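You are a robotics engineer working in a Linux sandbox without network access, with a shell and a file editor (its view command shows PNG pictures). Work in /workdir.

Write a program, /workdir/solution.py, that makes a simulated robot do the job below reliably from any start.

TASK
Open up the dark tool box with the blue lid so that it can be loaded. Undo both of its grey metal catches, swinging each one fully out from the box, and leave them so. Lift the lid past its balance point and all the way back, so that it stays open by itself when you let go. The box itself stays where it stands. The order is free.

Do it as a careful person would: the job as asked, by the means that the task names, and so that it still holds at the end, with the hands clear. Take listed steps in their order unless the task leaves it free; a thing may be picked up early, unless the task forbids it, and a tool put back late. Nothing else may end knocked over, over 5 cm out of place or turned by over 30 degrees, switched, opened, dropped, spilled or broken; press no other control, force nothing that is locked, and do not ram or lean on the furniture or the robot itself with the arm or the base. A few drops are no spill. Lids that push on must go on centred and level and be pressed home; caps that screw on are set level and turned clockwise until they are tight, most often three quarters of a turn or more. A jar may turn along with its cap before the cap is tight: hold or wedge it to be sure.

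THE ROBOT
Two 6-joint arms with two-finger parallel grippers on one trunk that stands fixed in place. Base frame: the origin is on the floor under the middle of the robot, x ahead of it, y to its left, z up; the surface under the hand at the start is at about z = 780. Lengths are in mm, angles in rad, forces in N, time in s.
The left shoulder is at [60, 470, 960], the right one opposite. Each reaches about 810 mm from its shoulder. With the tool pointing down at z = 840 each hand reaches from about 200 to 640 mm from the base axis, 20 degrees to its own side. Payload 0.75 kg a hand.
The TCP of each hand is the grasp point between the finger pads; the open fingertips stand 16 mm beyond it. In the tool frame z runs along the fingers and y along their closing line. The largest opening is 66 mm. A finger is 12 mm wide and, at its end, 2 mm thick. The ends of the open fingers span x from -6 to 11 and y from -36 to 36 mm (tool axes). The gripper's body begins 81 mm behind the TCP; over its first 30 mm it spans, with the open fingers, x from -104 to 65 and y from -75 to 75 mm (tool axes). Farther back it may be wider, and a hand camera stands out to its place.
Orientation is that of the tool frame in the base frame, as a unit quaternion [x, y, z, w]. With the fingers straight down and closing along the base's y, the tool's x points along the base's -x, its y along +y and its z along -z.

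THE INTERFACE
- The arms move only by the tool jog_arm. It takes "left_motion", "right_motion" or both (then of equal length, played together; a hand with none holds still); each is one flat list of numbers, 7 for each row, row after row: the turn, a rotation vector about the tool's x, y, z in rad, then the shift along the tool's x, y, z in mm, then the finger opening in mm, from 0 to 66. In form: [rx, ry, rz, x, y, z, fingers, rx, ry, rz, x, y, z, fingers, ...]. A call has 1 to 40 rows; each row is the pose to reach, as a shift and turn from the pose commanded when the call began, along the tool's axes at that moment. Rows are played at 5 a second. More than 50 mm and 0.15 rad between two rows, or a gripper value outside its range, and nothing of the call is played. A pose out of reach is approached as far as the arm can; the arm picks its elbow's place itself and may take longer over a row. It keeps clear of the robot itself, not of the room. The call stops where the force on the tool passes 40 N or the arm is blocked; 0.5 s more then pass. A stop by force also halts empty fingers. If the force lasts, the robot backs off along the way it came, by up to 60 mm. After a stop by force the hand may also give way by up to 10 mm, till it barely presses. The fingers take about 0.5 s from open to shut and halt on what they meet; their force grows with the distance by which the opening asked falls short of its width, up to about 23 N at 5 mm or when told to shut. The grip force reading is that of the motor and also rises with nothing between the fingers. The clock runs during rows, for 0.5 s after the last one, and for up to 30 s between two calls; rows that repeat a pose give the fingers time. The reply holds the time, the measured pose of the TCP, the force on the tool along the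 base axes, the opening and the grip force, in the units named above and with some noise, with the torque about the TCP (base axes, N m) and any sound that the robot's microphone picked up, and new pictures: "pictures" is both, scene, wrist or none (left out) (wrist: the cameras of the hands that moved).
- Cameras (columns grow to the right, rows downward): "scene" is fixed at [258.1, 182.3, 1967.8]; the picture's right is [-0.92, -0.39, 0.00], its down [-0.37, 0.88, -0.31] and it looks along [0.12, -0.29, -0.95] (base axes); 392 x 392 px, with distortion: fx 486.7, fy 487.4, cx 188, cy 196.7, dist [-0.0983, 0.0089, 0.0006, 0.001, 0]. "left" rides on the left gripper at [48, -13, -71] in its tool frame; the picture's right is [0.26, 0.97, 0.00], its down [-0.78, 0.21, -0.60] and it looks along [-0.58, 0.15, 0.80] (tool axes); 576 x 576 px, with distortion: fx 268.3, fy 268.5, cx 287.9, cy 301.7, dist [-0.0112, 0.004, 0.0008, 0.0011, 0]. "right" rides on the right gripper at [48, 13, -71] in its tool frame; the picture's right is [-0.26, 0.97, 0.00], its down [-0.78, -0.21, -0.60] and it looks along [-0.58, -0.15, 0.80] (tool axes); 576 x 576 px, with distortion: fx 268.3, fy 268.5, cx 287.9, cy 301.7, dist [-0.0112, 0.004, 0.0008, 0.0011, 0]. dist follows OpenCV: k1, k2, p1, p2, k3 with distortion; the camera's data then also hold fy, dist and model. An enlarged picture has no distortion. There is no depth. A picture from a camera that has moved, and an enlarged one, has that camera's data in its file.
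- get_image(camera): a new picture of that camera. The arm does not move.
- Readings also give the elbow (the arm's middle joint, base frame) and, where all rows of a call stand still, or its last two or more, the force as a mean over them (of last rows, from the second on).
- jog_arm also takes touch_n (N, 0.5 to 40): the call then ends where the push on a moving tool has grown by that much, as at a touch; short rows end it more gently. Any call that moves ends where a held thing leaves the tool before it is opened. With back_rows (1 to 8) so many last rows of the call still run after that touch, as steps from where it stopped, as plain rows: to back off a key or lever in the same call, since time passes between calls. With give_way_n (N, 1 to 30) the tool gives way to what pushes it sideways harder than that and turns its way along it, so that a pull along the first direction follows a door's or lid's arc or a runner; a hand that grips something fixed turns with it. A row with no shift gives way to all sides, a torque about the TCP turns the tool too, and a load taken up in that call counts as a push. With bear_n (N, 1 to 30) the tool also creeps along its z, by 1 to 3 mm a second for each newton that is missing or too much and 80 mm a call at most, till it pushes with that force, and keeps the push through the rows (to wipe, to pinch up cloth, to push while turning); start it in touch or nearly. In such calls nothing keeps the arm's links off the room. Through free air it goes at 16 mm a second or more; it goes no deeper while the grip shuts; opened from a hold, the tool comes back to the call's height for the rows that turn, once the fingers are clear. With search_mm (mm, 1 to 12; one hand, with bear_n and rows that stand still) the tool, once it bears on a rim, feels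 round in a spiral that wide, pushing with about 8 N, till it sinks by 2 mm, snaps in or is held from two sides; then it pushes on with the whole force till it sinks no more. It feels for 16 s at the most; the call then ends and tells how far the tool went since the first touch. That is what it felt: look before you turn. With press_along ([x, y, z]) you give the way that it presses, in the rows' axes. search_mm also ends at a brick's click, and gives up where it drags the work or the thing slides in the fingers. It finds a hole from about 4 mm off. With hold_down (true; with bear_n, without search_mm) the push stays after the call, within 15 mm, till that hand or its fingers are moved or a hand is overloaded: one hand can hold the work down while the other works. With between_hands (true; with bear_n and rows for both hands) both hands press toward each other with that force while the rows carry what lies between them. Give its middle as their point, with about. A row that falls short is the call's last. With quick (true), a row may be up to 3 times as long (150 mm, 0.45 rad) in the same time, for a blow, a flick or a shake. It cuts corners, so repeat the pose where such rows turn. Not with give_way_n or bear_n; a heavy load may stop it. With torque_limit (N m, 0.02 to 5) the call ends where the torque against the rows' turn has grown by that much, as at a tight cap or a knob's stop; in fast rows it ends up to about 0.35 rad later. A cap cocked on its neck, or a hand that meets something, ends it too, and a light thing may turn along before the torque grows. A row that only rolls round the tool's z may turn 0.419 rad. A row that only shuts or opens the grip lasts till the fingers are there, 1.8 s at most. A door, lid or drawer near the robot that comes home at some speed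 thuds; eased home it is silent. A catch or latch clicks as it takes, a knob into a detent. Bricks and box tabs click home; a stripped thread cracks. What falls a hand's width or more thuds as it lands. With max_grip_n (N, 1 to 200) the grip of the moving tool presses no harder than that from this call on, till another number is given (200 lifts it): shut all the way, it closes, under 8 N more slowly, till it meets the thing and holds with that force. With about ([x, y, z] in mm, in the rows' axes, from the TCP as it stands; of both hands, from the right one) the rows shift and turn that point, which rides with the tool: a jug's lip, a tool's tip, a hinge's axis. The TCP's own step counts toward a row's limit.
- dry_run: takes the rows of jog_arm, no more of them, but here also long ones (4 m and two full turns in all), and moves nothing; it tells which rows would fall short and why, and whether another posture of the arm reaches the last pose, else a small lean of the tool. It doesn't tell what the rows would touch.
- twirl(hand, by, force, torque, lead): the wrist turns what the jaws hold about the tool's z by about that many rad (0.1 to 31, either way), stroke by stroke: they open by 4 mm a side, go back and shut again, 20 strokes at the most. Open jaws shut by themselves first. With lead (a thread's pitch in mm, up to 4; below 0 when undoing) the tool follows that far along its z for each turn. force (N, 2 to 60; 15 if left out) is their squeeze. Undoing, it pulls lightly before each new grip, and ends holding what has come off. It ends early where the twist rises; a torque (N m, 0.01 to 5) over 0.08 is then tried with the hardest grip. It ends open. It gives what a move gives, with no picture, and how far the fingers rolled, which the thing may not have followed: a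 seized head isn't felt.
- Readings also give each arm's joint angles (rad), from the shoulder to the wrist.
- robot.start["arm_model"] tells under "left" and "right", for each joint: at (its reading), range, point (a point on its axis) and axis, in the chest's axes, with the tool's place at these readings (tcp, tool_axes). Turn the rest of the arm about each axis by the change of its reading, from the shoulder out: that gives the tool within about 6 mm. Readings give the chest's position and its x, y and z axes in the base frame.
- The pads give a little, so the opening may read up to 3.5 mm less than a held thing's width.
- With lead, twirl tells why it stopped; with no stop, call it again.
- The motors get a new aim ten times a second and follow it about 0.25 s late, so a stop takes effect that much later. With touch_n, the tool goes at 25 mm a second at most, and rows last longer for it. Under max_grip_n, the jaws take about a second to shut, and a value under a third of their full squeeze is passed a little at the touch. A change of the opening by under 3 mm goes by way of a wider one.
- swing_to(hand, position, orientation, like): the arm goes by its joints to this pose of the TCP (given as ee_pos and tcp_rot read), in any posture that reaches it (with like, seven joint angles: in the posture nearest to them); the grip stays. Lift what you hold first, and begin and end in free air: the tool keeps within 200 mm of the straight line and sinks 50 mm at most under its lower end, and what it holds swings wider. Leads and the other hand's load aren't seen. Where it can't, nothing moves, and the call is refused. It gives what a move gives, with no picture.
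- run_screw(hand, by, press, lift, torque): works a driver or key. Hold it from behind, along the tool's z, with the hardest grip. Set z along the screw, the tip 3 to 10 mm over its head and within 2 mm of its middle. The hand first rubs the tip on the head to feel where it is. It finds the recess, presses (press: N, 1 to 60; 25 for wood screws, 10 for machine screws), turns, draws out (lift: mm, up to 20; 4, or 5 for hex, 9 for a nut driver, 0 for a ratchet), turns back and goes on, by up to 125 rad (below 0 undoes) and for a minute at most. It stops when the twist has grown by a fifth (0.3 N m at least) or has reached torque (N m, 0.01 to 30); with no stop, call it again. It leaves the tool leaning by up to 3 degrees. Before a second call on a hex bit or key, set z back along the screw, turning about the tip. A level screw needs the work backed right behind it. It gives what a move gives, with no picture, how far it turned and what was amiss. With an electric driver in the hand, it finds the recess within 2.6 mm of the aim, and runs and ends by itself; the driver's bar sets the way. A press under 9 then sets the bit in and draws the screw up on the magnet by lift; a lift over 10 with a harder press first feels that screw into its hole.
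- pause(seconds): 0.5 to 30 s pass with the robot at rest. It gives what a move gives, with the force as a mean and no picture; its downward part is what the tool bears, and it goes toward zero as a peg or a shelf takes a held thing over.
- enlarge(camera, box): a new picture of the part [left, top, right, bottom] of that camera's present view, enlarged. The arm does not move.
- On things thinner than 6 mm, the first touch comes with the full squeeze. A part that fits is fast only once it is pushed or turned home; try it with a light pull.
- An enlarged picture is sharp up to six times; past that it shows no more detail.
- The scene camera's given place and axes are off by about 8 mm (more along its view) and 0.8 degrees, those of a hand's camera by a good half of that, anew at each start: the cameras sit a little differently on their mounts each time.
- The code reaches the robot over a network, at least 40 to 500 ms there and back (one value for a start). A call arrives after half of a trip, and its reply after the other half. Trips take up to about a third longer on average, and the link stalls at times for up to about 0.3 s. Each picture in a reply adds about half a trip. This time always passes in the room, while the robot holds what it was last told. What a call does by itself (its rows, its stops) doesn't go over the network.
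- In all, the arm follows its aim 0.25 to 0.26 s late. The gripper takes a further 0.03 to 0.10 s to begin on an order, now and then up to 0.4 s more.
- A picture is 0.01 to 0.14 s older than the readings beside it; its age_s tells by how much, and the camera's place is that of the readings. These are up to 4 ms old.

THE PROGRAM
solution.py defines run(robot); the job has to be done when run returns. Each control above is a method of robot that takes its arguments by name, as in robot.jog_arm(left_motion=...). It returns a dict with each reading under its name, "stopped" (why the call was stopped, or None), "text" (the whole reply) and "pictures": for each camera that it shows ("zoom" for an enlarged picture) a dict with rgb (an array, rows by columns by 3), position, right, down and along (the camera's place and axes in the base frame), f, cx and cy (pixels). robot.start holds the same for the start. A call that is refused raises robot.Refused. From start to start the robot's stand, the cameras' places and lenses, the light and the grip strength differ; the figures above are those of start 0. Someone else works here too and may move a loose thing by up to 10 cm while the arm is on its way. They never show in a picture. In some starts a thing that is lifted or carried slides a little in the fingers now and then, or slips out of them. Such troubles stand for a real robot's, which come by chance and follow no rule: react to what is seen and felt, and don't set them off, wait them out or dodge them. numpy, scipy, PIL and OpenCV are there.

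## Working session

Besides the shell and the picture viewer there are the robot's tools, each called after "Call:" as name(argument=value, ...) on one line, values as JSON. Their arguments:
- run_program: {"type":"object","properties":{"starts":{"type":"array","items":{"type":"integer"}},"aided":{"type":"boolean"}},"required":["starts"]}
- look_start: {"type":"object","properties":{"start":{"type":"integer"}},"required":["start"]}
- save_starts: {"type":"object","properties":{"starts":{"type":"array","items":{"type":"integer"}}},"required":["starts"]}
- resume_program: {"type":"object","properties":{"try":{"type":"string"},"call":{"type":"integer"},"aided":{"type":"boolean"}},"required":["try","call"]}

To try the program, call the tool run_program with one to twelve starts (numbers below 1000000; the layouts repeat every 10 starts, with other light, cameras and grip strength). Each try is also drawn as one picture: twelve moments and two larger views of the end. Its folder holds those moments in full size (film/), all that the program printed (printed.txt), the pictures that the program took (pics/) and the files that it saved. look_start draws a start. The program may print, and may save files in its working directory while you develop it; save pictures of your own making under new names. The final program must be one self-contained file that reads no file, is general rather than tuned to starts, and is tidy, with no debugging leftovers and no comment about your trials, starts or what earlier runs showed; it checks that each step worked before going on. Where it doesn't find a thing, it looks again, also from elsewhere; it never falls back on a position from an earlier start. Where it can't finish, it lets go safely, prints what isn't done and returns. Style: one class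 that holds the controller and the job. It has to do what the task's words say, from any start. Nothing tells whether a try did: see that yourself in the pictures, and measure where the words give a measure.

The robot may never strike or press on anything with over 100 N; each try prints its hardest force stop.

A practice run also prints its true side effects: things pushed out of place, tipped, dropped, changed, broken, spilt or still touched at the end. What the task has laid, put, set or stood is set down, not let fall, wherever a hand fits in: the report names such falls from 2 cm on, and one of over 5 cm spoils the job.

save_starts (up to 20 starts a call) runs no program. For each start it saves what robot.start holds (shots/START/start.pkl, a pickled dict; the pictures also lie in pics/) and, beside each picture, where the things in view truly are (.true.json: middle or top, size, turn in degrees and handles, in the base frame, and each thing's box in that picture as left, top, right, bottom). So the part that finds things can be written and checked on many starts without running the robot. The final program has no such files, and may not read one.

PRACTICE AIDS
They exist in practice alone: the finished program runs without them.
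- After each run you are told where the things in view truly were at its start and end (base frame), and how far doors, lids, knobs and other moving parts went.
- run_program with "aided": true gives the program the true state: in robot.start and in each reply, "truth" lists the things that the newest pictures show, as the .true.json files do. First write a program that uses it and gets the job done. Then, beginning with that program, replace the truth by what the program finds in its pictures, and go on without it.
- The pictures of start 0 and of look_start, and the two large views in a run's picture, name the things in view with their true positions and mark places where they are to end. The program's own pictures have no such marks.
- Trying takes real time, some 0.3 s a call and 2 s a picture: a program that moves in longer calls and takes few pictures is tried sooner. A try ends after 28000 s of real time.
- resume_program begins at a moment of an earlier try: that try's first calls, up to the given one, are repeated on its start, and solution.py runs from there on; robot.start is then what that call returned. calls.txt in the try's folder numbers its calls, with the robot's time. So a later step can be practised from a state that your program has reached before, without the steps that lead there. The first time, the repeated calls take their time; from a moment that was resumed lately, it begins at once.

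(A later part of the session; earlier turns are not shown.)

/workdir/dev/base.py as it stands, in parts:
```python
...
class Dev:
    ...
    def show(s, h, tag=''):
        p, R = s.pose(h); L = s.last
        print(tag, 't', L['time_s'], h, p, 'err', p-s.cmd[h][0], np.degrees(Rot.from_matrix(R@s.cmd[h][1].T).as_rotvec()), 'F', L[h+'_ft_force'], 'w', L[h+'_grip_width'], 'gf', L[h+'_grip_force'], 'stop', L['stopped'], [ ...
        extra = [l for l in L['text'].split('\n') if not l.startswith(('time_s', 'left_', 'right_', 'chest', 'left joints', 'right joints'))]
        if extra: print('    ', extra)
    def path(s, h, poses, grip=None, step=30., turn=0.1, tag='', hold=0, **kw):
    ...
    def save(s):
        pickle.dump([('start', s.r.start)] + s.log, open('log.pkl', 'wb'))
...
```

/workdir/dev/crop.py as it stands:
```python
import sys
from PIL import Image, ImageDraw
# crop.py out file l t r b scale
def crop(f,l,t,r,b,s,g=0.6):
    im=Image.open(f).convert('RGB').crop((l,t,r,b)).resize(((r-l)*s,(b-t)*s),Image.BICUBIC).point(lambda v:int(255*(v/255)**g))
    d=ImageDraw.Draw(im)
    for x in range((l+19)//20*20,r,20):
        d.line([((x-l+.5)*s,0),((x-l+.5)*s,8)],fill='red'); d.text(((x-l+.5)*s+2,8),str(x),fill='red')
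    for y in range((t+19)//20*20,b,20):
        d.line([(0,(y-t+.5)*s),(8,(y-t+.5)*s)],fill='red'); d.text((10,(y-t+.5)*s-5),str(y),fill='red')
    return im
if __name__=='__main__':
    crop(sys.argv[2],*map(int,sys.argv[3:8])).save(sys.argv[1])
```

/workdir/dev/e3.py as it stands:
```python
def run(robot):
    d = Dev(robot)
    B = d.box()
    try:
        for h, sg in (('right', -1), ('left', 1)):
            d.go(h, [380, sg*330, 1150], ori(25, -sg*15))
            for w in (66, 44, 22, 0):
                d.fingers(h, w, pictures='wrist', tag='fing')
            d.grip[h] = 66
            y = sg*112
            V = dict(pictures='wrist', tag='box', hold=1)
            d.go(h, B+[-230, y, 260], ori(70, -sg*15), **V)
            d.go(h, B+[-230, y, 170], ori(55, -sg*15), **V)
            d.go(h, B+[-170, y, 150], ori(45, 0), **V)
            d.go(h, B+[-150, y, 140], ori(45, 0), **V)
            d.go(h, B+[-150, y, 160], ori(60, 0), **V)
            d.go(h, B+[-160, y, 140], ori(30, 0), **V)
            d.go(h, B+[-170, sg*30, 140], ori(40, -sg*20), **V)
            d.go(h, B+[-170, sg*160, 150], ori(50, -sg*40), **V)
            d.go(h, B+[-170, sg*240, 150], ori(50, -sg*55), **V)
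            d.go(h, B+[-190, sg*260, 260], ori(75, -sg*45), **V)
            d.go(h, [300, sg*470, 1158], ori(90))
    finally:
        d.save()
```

View /workdir/m.png

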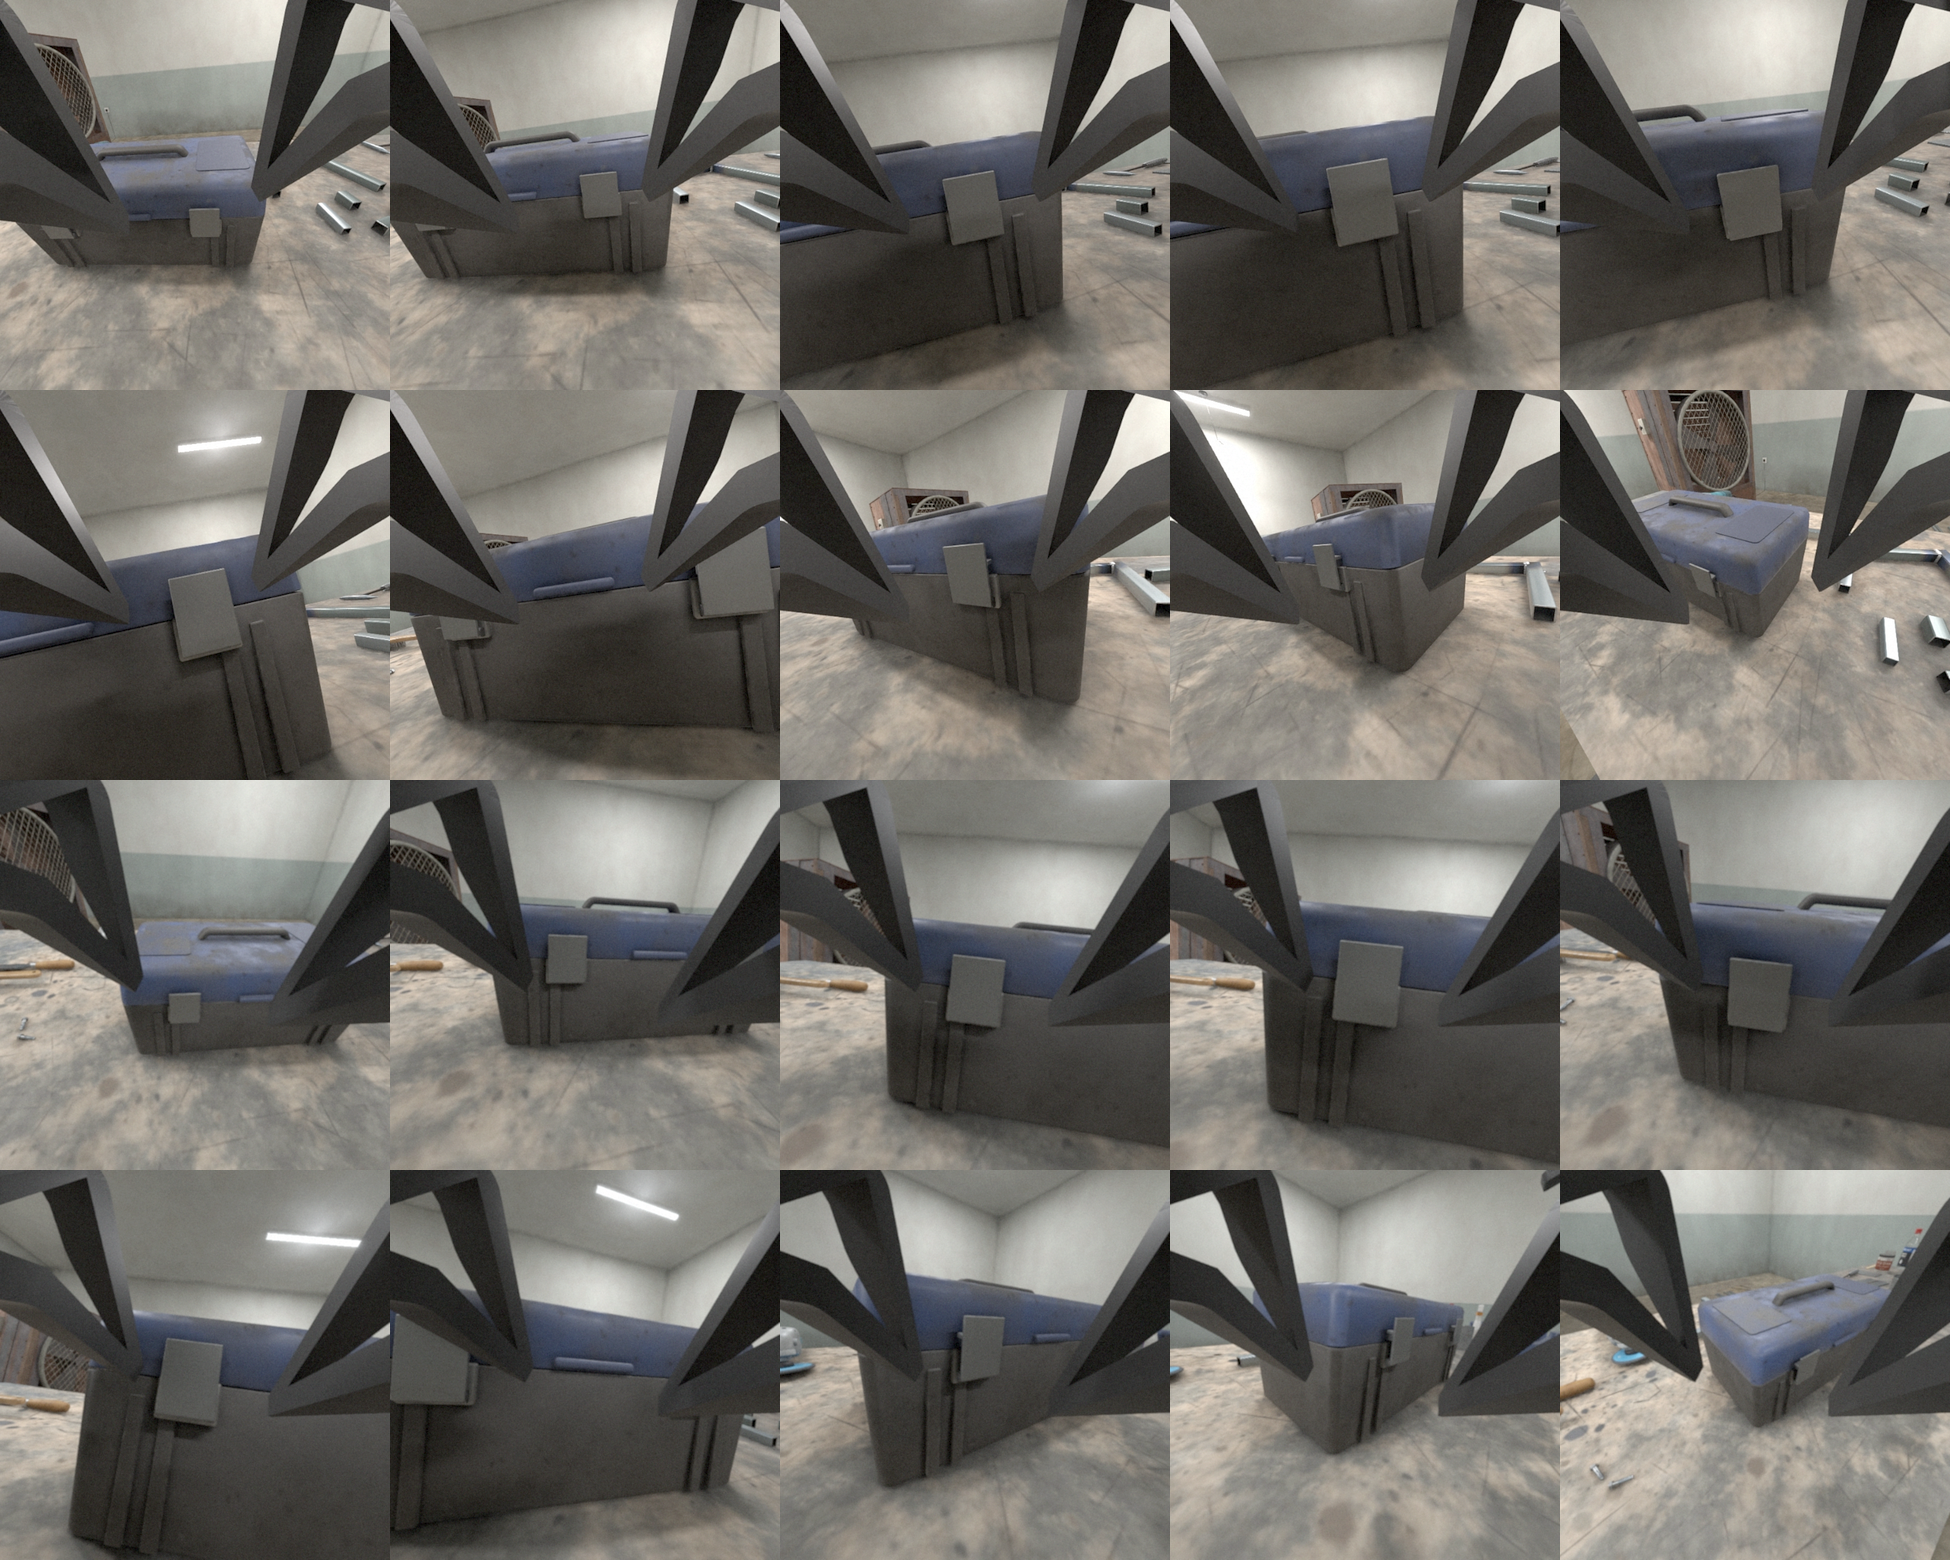

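```bash
cd /workdir; python3 - <<'EOF'
import sys; sys.path.insert(0,'dev')
from crop import crop
from PIL import Image
import glob
fs=sorted(f for f in glob.glob('runs/004_start0/pics/*right.png') if '000_' not in f)
W=Image.new('RGB',(1600,1400))
W.paste(crop(fs[0],130,200,230,340,5),(0,0))
W.paste(crop(fs[0],350,190,450,330,5),(520,0))
W.paste(crop(fs[2],220,200,330,340,5),(1040,0))
W.paste(crop(fs[3],220,200,330,340,5),(0,700))
W.paste(crop(fs[1],170,200,380,340,5),(560,700))
W.save('m.png')
EOF
```

```text
(no output)
```

View /workdir/m.png

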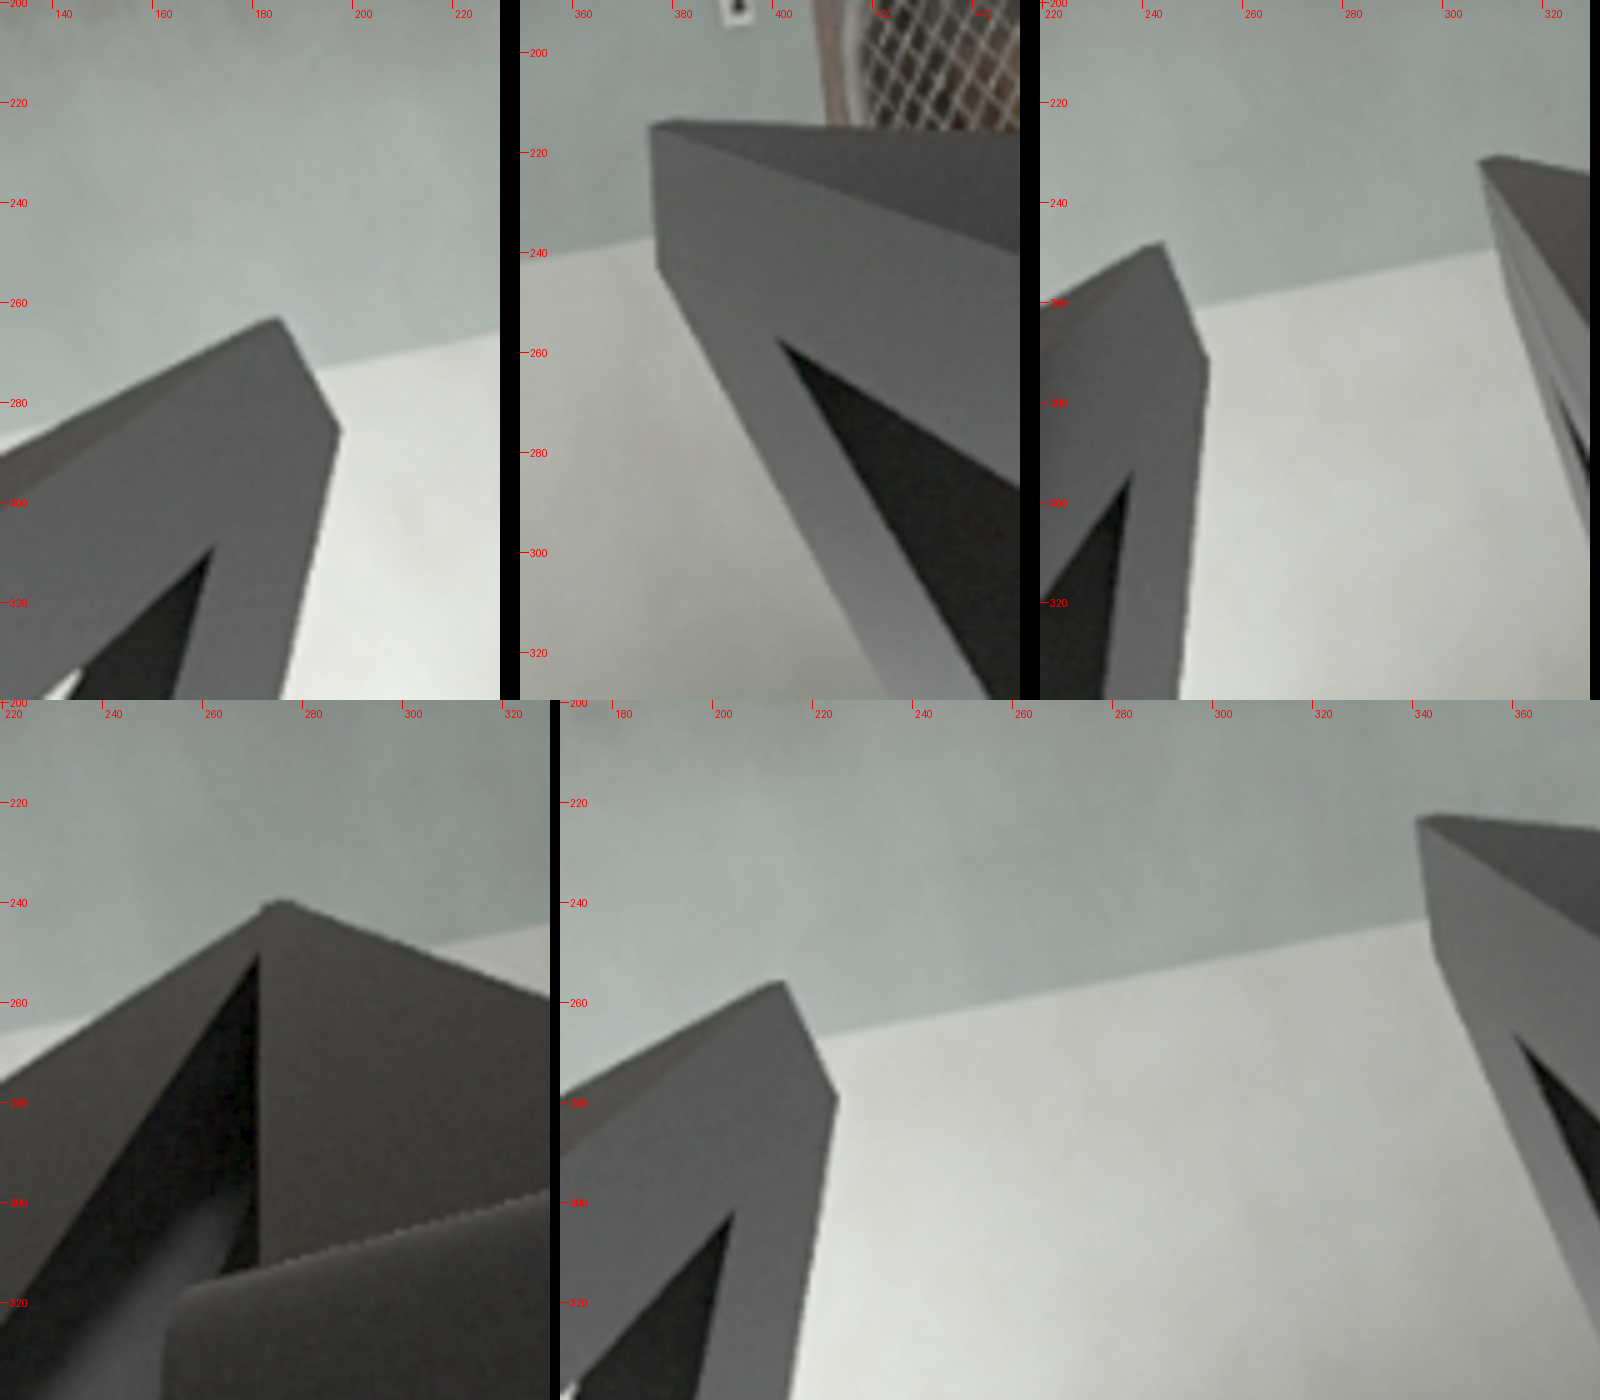

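```bash
cd /workdir/dev; cat > vis.py <<'EOF'
import numpy as np, cv2, pickle
from scipy.spatial.transform import Rotation as Rot
from scipy.optimize import least_squares
np.set_printoptions(precision=2, suppress=True, linewidth=220)
def proj(pic, P):
    z = np.maximum(P[..., 2], 1.0); x = P[..., 0]/z; y = P[..., 1]/z
    k1, k2, p1, p2, k3 = pic.get('dist', [0]*5)
    r = np.minimum(x*x+y*y, 4); g = 1+r*(k1+r*(k2+r*k3))
    return np.stack([pic['f']*(x*g+2*p1*x*y+p2*(r+2*x*x))+pic['cx'], pic.get('fy', pic['f'])*(y*g+p1*(r+2*y*y)+2*p2*x*y)+pic['cy']], -1)
def samp(img, uv):
    sh = uv.shape[:-1]; u = uv.reshape(-1, sh[-1], 2).astype(np.float32)
    o = cv2.remap(img, u[..., 0], u[..., 1], cv2.INTER_LINEAR, borderMode=cv2.BORDER_REPLICATE)
    return o.reshape(sh+img.shape[2:])
def campose(pic):
    return np.array(pic['position']), Rot.from_matrix(np.array([pic['right'], pic['down'], pic['along']]).T).as_matrix()
def mount(h):
    s = 1 if h == 'right' else -1
    return np.array([48, s*12.8, -71.1]), Rot.from_matrix(np.array([[-s*.256, .9667, 0], [-.7758, -s*.2054, -.5967], [-.5768, -s*.1527, .8025]]).T).as_matrix()
EOF
cat > f1.py <<'EOF'
from vis import *
import glob
data = []
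for s in range(4):
    L = pickle.load(open(f'../runs/004_start{s}/log.pkl', 'rb'))
    for tag, r in L:
        if tag == 'fing':
            h = list(r['pictures'])[0]; w = r[h+'_grip_width']
            if w > 10: data.append((s, h, w, r['pictures'][h]))
cams = sorted({(s, h) for s, h, w, p in data})
def edges(m, w):
    g, t, a1, b1, a2, b2, hw = m
    P = []; D = []
    for sg in (1, -1):
        A = np.array([hw, w/2+g, 16]); B = np.array([-hw, w/2+g, 16]); S = np.array([1, sg, 1])
        for f in np.linspace(.2, .8, 6): P.append((A+(B-A)*f)*S); D.append((B-A)/12*S)
        d = np.array([a1, b1, -1])
        for f in np.linspace(2, 45, 14): P.append((B+d*f)*S); D.append(d*S)
        d = np.array([a2, b2, -1])
        for f in np.linspace(2, 30, 14): P.append((A+[0, t, 0]+d*f)*S); D.append(-d*S)
    return np.array(P), np.array(D), np.repeat([1, -1], len(P)//2)
def view(pic, h, x, P):
    p, R = mount(h); R = Rot.from_rotvec(x[3:]).as_matrix()@R
    return proj(pic, (P-p-x[:3])@R)
def normals(pic, h, x, P, D, sg):
    uv = view(pic, h, x, P); t = view(pic, h, x, P+D*.1)-uv; t /= np.linalg.norm(t, axis=1)[:, None]
    return uv, np.c_[-t[:, 1], t[:, 0]]*sg[:, None]
# first guess from hand picks
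pic = data[0][3]
def r0(v):
    m = np.r_[0, 1.3, v[3:7], 6]; x = np.r_[v[:3], 0, 0, 0]; out = []
    pts = np.array([[6, -33, 16], [-6, -33, 16], [6, 33, 16], [-6, 33, 16.]])
    out += list((view(pic, 'right', x, pts)-[[185, 263], [197.5, 286], [375.5, 214.5], [377, 243]]).ravel())
    P, D, sg = edges(m, 66); uv, n = normals(pic, 'right', x, P, D, sg)
    for i, q in ((12, (423, 330)), (26, (450, 216)), (34+12, (185.5, 340)), (34+26, (130, 291))): out.append((uv[i]-q)@n[i])
    return out
v = least_squares(r0, [0, 0, 0, -.2, 0, .2, .3]); print(v.x, v.fun)
m = np.r_[0, 1.3, v.x[3:7], 6]
X = {}
def logimg(p): return cv2.GaussianBlur(np.log(p['rgb'].astype(np.float32).mean(2)+8), (0, 0), .7)
for c in cams:
    s, h, w, pic = [d for d in data if d[:2] == c][0]
    I = logimg(pic); P, D, sg = edges(m, w); uv, n = normals(pic, h, np.zeros(6), P, D, sg)
    g = np.arange(-14, 14.1, 1.); T = np.stack(np.meshgrid(g, g, g), -1).reshape(-1, 3)
    p, R = mount(h); U = proj(pic, (P[None]-p-T[:, None])@R)
    sc = np.clip(samp(I, U+2*n)-samp(I, U-2*n), -.5, .5).mean(1)
    X[c] = np.r_[T[sc.argmax()], 0, 0, 0]; print(c, X[c], sc.max(), sc.min())
for it, Ls in enumerate((8, 6, 4, 3)):
    obs = []
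    for s, h, w, pic in data:
        I = cv2.GaussianBlur(pic['rgb'].astype(np.float32).mean(2), (0, 0), .7); P, D, sg = edges(m, w); uv, n = normals(pic, h, X[s, h], P, D, sg)
        o = np.arange(-Ls, Ls+.01, .25); pr = samp(I, uv[:, None]+o[None, :, None]*n[:, None])
        g = pr[:, 4:]-pr[:, :-4]; k = g.argmax(1); ok = (g.max(1) > 12) & (uv > 8).all(1) & (uv < 568).all(1)
        obs.append((uv+n*o[2:-2][k][:, None], ok))
    def res(v):
        mm = np.r_[v[:7]]; out = []
        for (s, h, w, pic), (q, ok) in zip(data, obs):
            x = v[7:].reshape(-1, 6)[cams.index((s, h))]
            uv, n = normals(pic, h, x, *edges(mm, w)); out.append((((uv-q)*n).sum(1))[ok]/.3)
        out.append((v[7:].reshape(-1, 6)/[4, 4, 4, .008, .008, .008]).ravel())
        return np.concatenate(out)
    r = least_squares(res, np.r_[m, np.concatenate([X[c] for c in cams])], loss='soft_l1', x_scale='jac')
    m = r.x[:7]; X = dict(zip(cams, r.x[7:].reshape(-1, 6))); print(np.round(m, 4).tolist(), np.median(np.abs(r.fun))*.3, np.mean(np.abs(r.fun) > 3))
for c in cams: print(c, X[c][:3], np.degrees(X[c][3:]))
pickle.dump((m, X), open('fingers.pkl', 'wb'))
ims = []
for s, h, w, pic in data[:12:2]:
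    im = cv2.resize(pic['rgb'], None, fx=2, fy=2); uv, n = normals(pic, h, X[s, h], *edges(m, w))
    for u, k in zip(uv, n): cv2.line(im, tuple((u*2+.5).astype(int)), tuple((u*2+.5+6*k).astype(int)), (255, 0, 0), 1)
    ims.append(im[300:900, 100:1050])
cv2.imwrite('../m.png', np.vstack([np.hstack(ims[i:i+2]) for i in (0, 2, 4)])[..., ::-1])
EOF
time python3 f1.py
```

```text
[-8.31  0.94  2.82 -0.28  0.08  0.02  0.88] [-0.87 -2.62  1.76  1.83 -0.84 -2.29  0.16  3.35 -0.   -0.    0.   -0.  ]
(0, 'left') [-2. -4.  5.  0.  0.  0.] 0.38418978 -0.07627772
(0, 'right') [-8.  1.  2.  0.  0.  0.] 0.3199763 -0.07356958
(1, 'left') [-8.  5.  4.  0.  0.  0.] 0.40273666 -0.06801785
(1, 'right') [-7. -4. 13.  0.  0.  0.] 0.33603024 -0.11107966
(2, 'left') [  1.  -1. -11.   0.   0.   0.] 0.41156268 -0.06494752
(2, 'right') [-12.  -5.   9.   0.   0.   0.] 0.34456897 -0.055863433
(3, 'left') [-5. -3. -2.  0.  0.  0.] 0.43360648 -0.06911279
(3, 'right') [-5. -4.  2.  0.  0.  0.] 0.31917274 -0.08610755
[-0.0003, 1.6491, -0.3867, 0.1139, 0.1917, 0.4544, 4.9351] 0.2742184520653289 0.15192582025677603
[-0.0266, 1.4392, -0.4035, 0.1205, 0.1915, 0.4489, 4.9702] 0.2864566576823275 0.15879828326180256
[-0.0369, 1.6442, -0.4036, 0.1209, 0.1936, 0.4415, 4.9585] 0.2690874594107047 0.13580246913580246
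[-0.0355, 1.8254, -0.3971, 0.1161, 0.1968, 0.4323, 4.9024] 0.2526588497370075 0.12747252747252746
(0, 'left') [-2.21  0.21 -0.66] [0.47 0.28 3.06]
(0, 'right') [-8.8   0.54  2.64] [-0.22  0.24 -0.03]
(1, 'left') [-8.3   3.78  4.94] [-0.7  -0.01 -0.59]
(1, 'right') [-7.42  2.04 14.69] [ 2.63 -0.8   2.47]
(2, 'left') [ -0.34  -2.79 -10.54] [-0.6   0.43 -0.66]
(2, 'right') [-12.2   -4.39   8.83] [0.   0.38 0.23]
(3, 'left') [-4.96 -4.82 -1.24] [-0.47 -0.34 -0.65]
(3, 'right') [-4.3  -4.05  0.5 ] [-0.64 -0.51  0.16]
real	0m39.139s
user	0m42.369s
sys	0m0.479s
```

View /workdir/m.png

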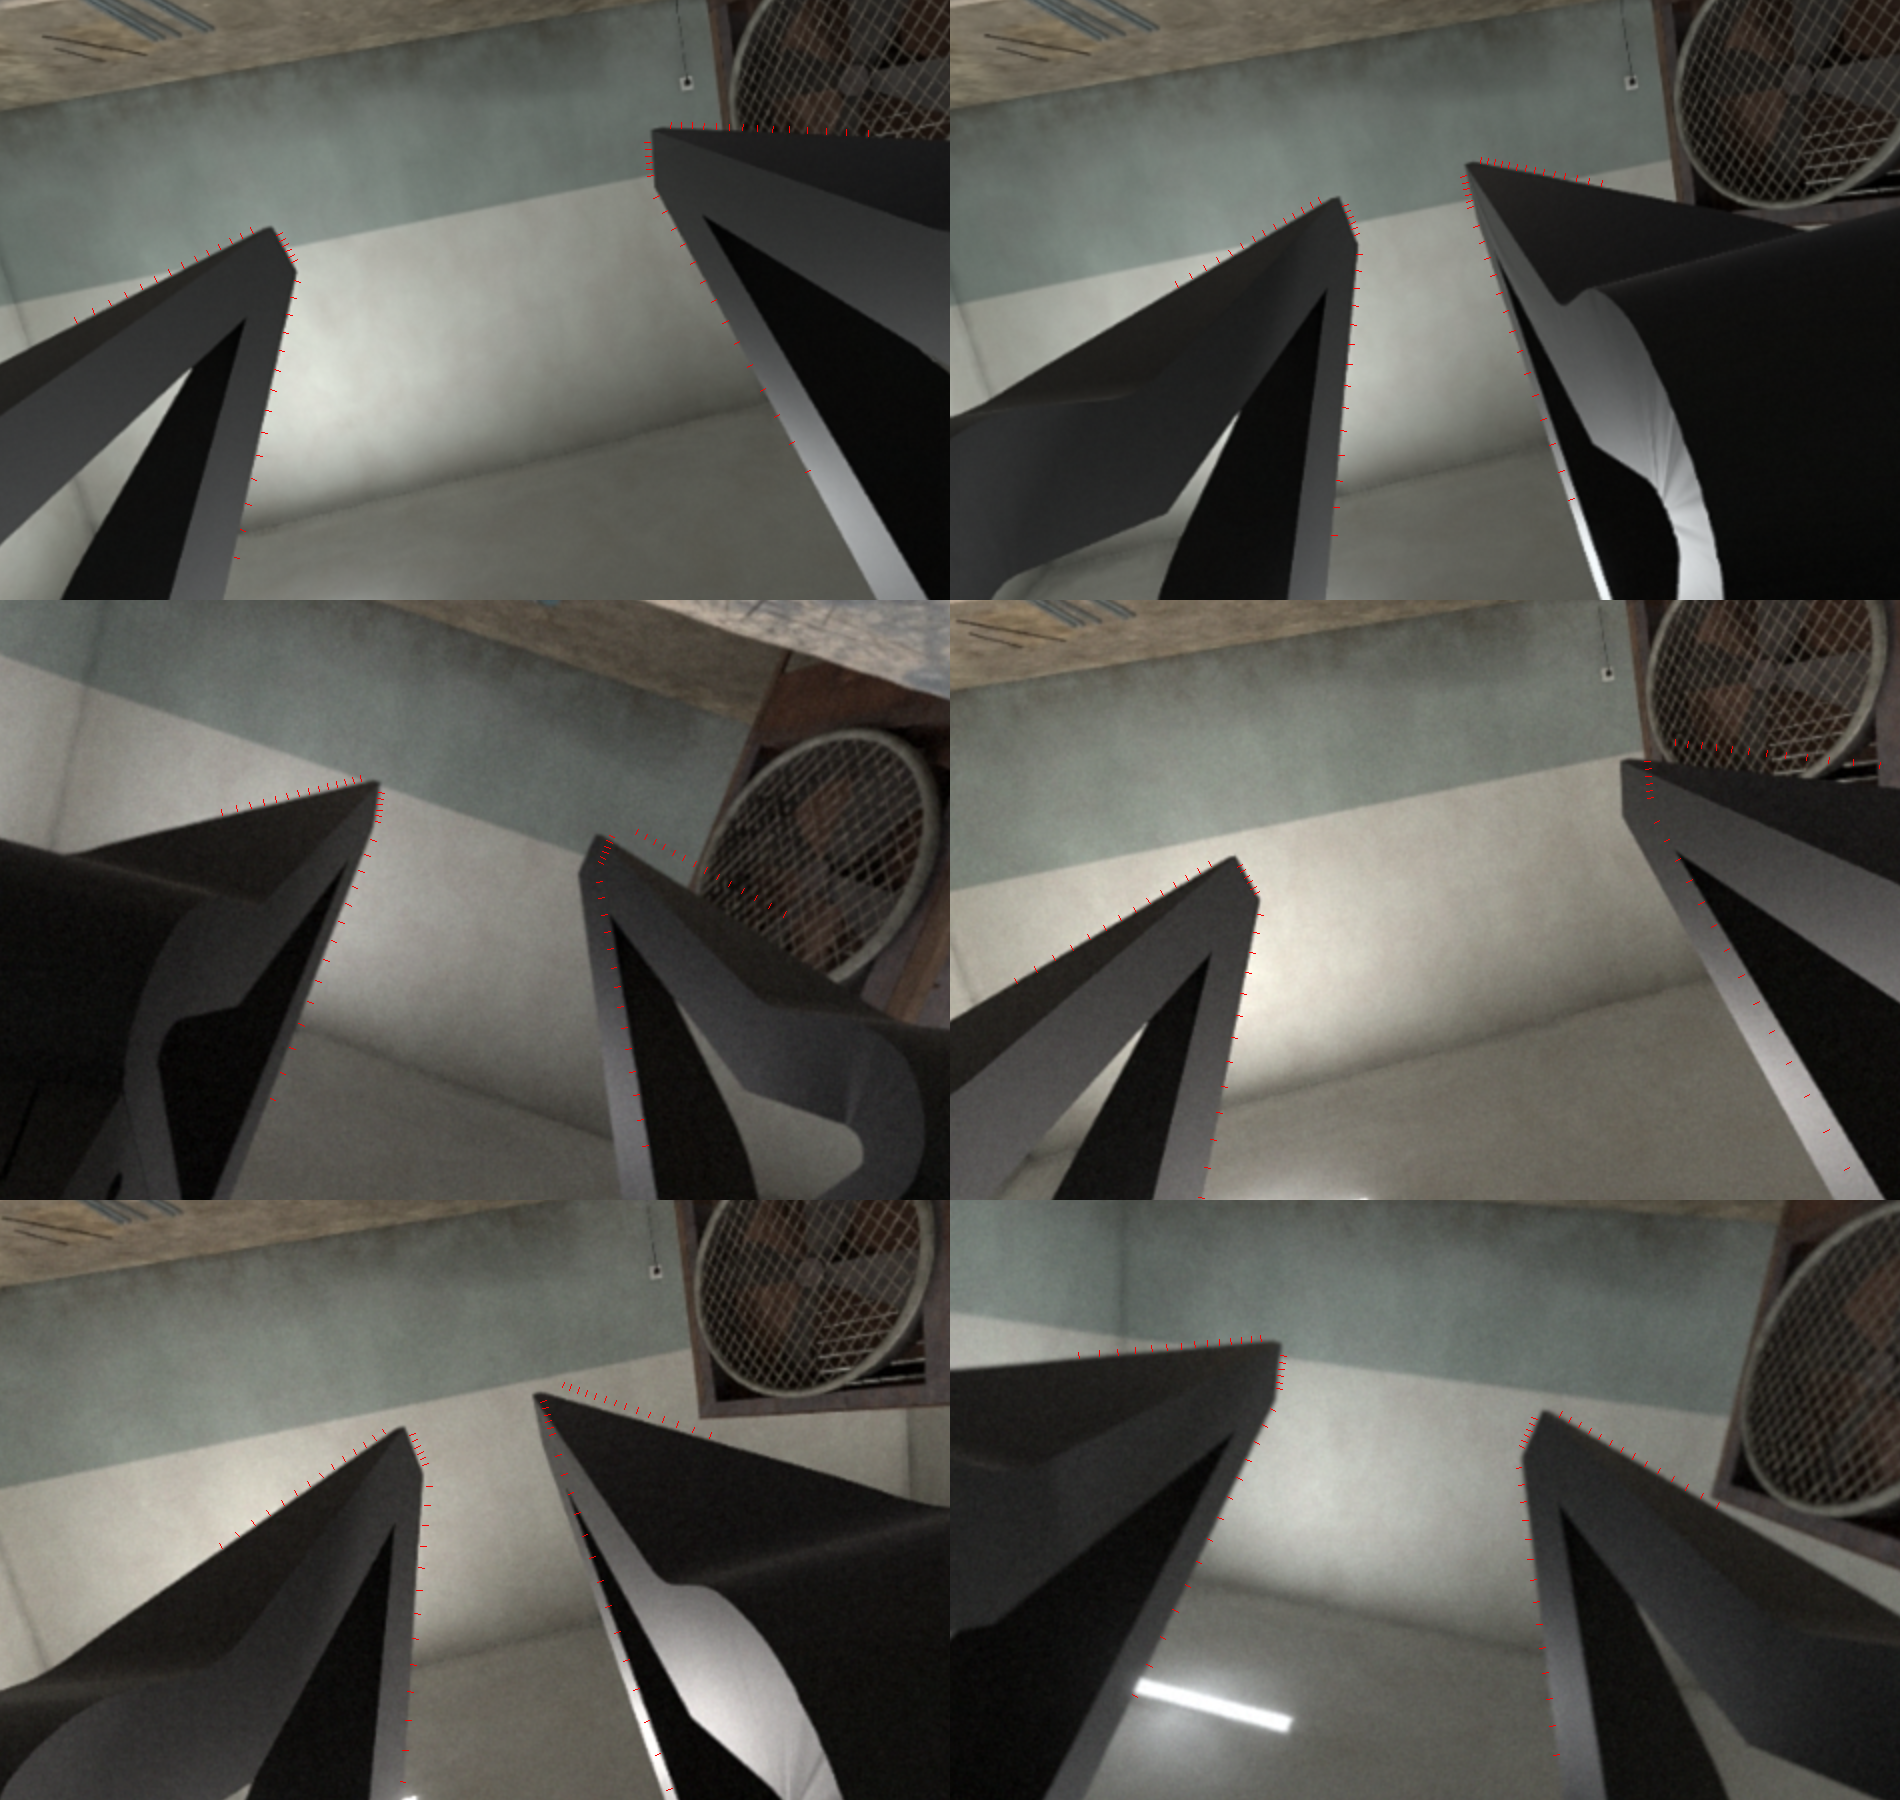

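```bash
cd /workdir/dev; cat > f2.py <<'EOF'
from vis import *
data = []
for s in range(20):
    d = pickle.load(open(f'../shots/{s}/start.pkl', 'rb'))
    for h in ('left', 'right'): data.append((s, h, d[h+'_grip_width'], d['pictures'][h]))
for s in range(4):
    L = pickle.load(open(f'../runs/004_start{s}/log.pkl', 'rb'))
    for tag, r in L:
        if tag == 'fing':
            h = list(r['pictures'])[0]; w = r[h+'_grip_width']
            if w > 10: data.append((s, h, w, r['pictures'][h]))
cams = sorted({(s, h) for s, h, w, p in data})
def edges(m, w):
    g, t, a1, b1, a2, b2, xa, xb, zb = m
    P = []; D = []
    for sg in (1, -1):
        A = np.array([xa, w/2+g, 16]); B = np.array([xb, w/2+g, zb]); S = np.array([1, sg, 1])
        f = np.linspace(.2, .8, 8)[:, None]; P.append((A+(B-A)*f)*S); D.append((B-A)/12*S+0*f)
        d = np.array([a1, b1, -1]); f = np.linspace(2, 40, 14)[:, None]; P.append((B+d*f)*S); D.append(d*S+0*f)
        d = np.array([a2, b2, -1]); f = np.linspace(2, 28, 14)[:, None]; P.append((A+[0, t, 0]+d*f)*S); D.append(-d*S+0*f)
    return np.vstack(P), np.vstack(D), np.repeat([1, -1], 36)
MT = {h: mount(h) for h in ('left', 'right')}
def view(pic, h, x, P):
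    p, R = MT[h]; R = cv2.Rodrigues(x[3:])[0]@R
    return proj(pic, (P-p-x[:3])@R)
def normals(pic, h, x, P, D, sg):
    uv = view(pic, h, x, P); t = view(pic, h, x, P+D*.1)-uv; t /= np.linalg.norm(t, axis=1)[:, None]
    return uv, np.c_[-t[:, 1], t[:, 0]]*sg[:, None]
m = np.array([0, 1.7, -.4, .12, .19, .44, 11, 1.1, 16])
X = {}
def logimg(p): return cv2.GaussianBlur(np.log(p['rgb'].astype(np.float32).mean(2)+8), (0, 0), 1.)
g = np.arange(-20, 20.1, 1.); T = np.stack(np.meshgrid(g, g, g), -1).reshape(-1, 3)
T = T[np.linalg.norm(T, axis=1) < 24]
for c in cams:
    s, h, w, pic = [d for d in data if d[:2] == c][0]
    I = logimg(pic); P, D, sg = edges(m, w); uv, n = normals(pic, h, np.zeros(6), P, D, sg)
    p, R = mount(h); U = proj(pic, (P[None]-p-T[:, None])@R).astype(np.float32)
    sc = np.concatenate([np.clip(samp(I, u+2.5*n)-samp(I, u-2.5*n), -.5, .5).mean(1) for u in np.array_split(U, 4)])
    X[c] = np.r_[T[sc.argmax()], 0, 0, 0]; print(c, X[c][:3], sc.max().round(2), end='; ')
from scipy.sparse import lil_matrix
for it, Ls in enumerate((5, 4, 3, 2.5)):
    obs = []
    for s, h, w, pic in data:
        I = cv2.GaussianBlur(pic['rgb'].astype(np.float32).mean(2), (0, 0), .7); P, D, sg = edges(m, w); uv, n = normals(pic, h, X[s, h], P, D, sg)
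        o = np.arange(-Ls, Ls+.01, .125); pr = samp(I, uv[:, None]+o[None, :, None]*n[:, None])
        g = pr[:, 8:]-pr[:, :-8]; k = g.argmax(1); ok = (g.max(1) > 8) & (uv > 8).all(1) & (uv < 568).all(1)
        obs.append((uv+n*o[4:-4][k][:, None], ok))
    def res(v):
        out = []
        for (s, h, w, pic), (q, ok) in zip(data, obs):
            x = v[9:].reshape(-1, 6)[cams.index((s, h))]
            uv, n = normals(pic, h, x, *edges(v[:9], w)); out.append((((uv-q)*n).sum(1))*ok/.5)
        out.append((v[9:].reshape(-1, 6)/[6, 6, 6, .008, .008, .008]).ravel())
        return np.concatenate(out)
    S = lil_matrix((72*len(data)+6*len(cams), 9+6*len(cams)))
    for i, d in enumerate(data):
        j = cams.index(d[:2]); S[72*i:72*i+72, :9] = 1; S[72*i:72*i+72, 9+6*j:15+6*j] = 1
    for j in range(6*len(cams)): S[72*len(data)+j, 9+j] = 1
    from scipy.optimize._numdiff import approx_derivative
    v = np.r_[m, np.concatenate([X[c] for c in cams])]
    for k in range(6):
        r = res(v); J = approx_derivative(res, v, sparsity=S, method='2-point').toarray(); W = 1/(1+r**2); W[72*len(data):] = 1
        v = v - np.linalg.solve(J.T@(W[:, None]*J), J.T@(W*r))
    m = v[:9]; X = dict(zip(cams, v[9:].reshape(-1, 6))); print('\n', np.round(m, 4).tolist(), np.median(np.abs(r))*.5, np.mean(np.abs(r) > 2))
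A = np.array([X[c] for c in cams]); A[:, 3:] *= 57.3
print(A.mean(0), A.std(0), np.abs(A).max(0))
print((np.abs(r[:72*len(data)].reshape(-1, 72)) > 2).mean(1))
print(np.median(r[:72*len(data)].reshape(-1, 72),0)*.5)
for c in cams[:8]: print(c, X[c][:3], np.degrees(X[c][3:]))
pickle.dump((m, X), open('fingers.pkl', 'wb'))
EOF
time python3 f2.py
```

```text
(0, 'left') [ 8. -3. -9.] 0.5; (0, 'right') [-2.  1.  1.] 0.36; (1, 'left') [-2.  5.  5.] 0.49; (1, 'right') [ 1. -1.  8.] 0.35; (2, 'left') [  7.  -1. -12.] 0.5; (2, 'right') [-6. -5.  9.] 0.47; (3, 'left') [ 1. -4. -3.] 0.49; (3, 'right') [ 1. -3.  0.] 0.47; (4, 'left') [ 2. -2. -5.] 0.5; (4, 'right') [ 6.  6. -5.] 0.33; (5, 'left') [-3.  1.  4.] 0.49; (5, 'right') [ 5. -7.  1.] 0.47; (6, 'left') [ 4. -3. -2.] 0.49; (6, 'right') [ 5. -3.  1.] 0.49; (7, 'left') [ 9. -2. -4.] 0.49; (7, 'right') [ 2. -2.  1.] 0.45; (8, 'left') [ 2. -1. -1.] 0.49; (8, 'right') [ 1.  1. -2.] 0.48; (9, 'left') [ 7.  1. -8.] 0.49; (9, 'right') [ 1. -1. -1.] 0.49; (10, 'left') [ 4. -3. -8.] 0.5; (10, 'right') [ 2.  0. -6.] 0.34; (11, 'left') [ 2.  1. -5.] 0.5; (11, 'right') [ 5.  1. -2.] 0.35; (12, 'left') [ 3.  3. -7.] 0.5; (12, 'right') [ 4. -1.  3.] 0.45; (13, 'left') [ 4. -3. -4.] 0.48; (13, 'right') [-1. -4.  2.] 0.38; (14, 'left') [ 4. 10.  3.] 0.5; (14, 'right') [ 4.  1. -1.] 0.47; (15, 'left') [-1. -3. -5.] 0.49; (15, 'right') [ 1. -3. -3.] 0.49; (16, 'left') [ 5.  5. -4.] 0.5; (16, 'right') [4. 3. 1.] 0.47; (17, 'left') [-2.  4.  6.] 0.49; (17, 'right') [ 0.  0. -4.] 0.39; (18, 'left') [-1. -3.  2.] 0.5; (18, 'right') [ 1.  2. -2.] 0.48; (19, 'left') [-8.  1. 16.] 0.49; (19, 'right') [ 3.  1. -1.] 0.49; 
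 [-0.0506, 2.1062, -0.3595, 0.0985, 0.2048, 0.4213, 8.6996, -1.0682, 15.9927] 0.15430018711549875 0.017533003300330034

 [-0.044, 2.071, -0.3577, 0.0976, 0.2043, 0.4231, 8.7076, -1.0772, 16.0461] 0.14845165075512703 0.010932343234323433

 [-0.049, 2.1387, -0.3585, 0.0978, 0.2048, 0.4215, 8.6911, -1.0644, 16.0338] 0.1424610595241101 0.005775577557755775

 [-0.0495, 2.1955, -0.358, 0.0976, 0.2057, 0.419, 8.6781, -1.0683, 16.0394] 0.13750772162550454 0.0049504950495049506
[ 0.   -0.34 -0.65 -0.07 -0.    0.01] [3.42 3.19 4.84 0.25 0.3  0.26] [ 9.49  9.37 15.06  0.72  0.76  0.49]
[0.   0.   0.   0.01 0.   0.   0.01 0.01 0.   0.   0.   0.01 0.01 0.   0.   0.03 0.   0.   0.   0.   0.   0.   0.01 0.   0.   0.   0.   0.01 0.   0.   0.   0.   0.   0.   0.   0.   0.   0.   0.   0.   0.01 0.   0.
 0.   0.   0.04 0.04 0.   0.   0.   0.   0.   0.   0.   0.   0.   0.   0.01 0.01 0.01 0.   0.   0.   0.06]
[ 0.    0.    0.   -0.    0.    0.    0.   -0.03 -0.    0.   -0.01 -0.    0.   -0.03 -0.01  0.    0.    0.    0.    0.    0.    0.    0.    0.    0.    0.01 -0.02  0.    0.    0.    0.    0.    0.    0.    0.    0.
 -0.03 -0.    0.    0.03 -0.   -0.03  0.02 -0.03  0.02 -0.04  0.   -0.03  0.03  0.11  0.01  0.06  0.    0.    0.    0.02 -0.01 -0.03  0.01 -0.03  0.02  0.01  0.01 -0.    0.    0.    0.11  0.    0.01 -0.01  0.03  0.03]
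(0, 'left') [ 6.75 -2.46 -8.21] [-0.19 -0.22  0.14]
(0, 'right') [-4.62  0.89  2.99] [-0.03 -0.03  0.08]
(1, 'left') [-4.    4.87  5.15] [-0.15 -0.31 -0.27]
(1, 'right') [-0.44 -1.3   6.64] [-0.38  0.03  0.12]
(2, 'left') [  4.09  -1.8  -10.07] [-0.18  0.08 -0.4 ]
(2, 'right') [-7.96 -4.43  9.23] [0.02 0.03 0.19]
(3, 'left') [-0.79 -3.83 -1.  ] [-0.03 -0.49 -0.37]
(3, 'right') [-0.19 -3.01  0.96] [-0.14 -0.76  0.48]
real	0m25.148s
user	0m24.686s
sys	0m3.991s
```

```bash
cd /workdir/dev; cat > v1.py <<'EOF'
from vis import *
ims=[]
for s,k in ((0,0),(1,3),(2,13),(3,10),(0,14),(3,4)):
    L = pickle.load(open(f'../runs/004_start{s}/log.pkl', 'rb'))
    r=[r for t,r in L if t=='box'][k]; pic=list(r['pictures'].values())[0]
    I=cv2.GaussianBlur(pic['rgb'].astype(np.float32),(0,0),1.)
    b=I[...,2]-.5*(I[...,0]+I[...,1])
    bn=b/(I.mean(2)+15)
    ims.append(np.vstack([np.clip(I*1.6,0,255), np.repeat(np.clip(100+b*4,0,255)[...,None],3,2), np.repeat(np.clip(100+bn*300,0,255)[...,None],3,2)])[:, 100:480])
cv2.imwrite('../m.png', cv2.resize(np.hstack(ims).astype(np.uint8)[...,::-1],None,fx=.8,fy=.8))
EOF
python3 v1.py
```

```text
(no output)
```

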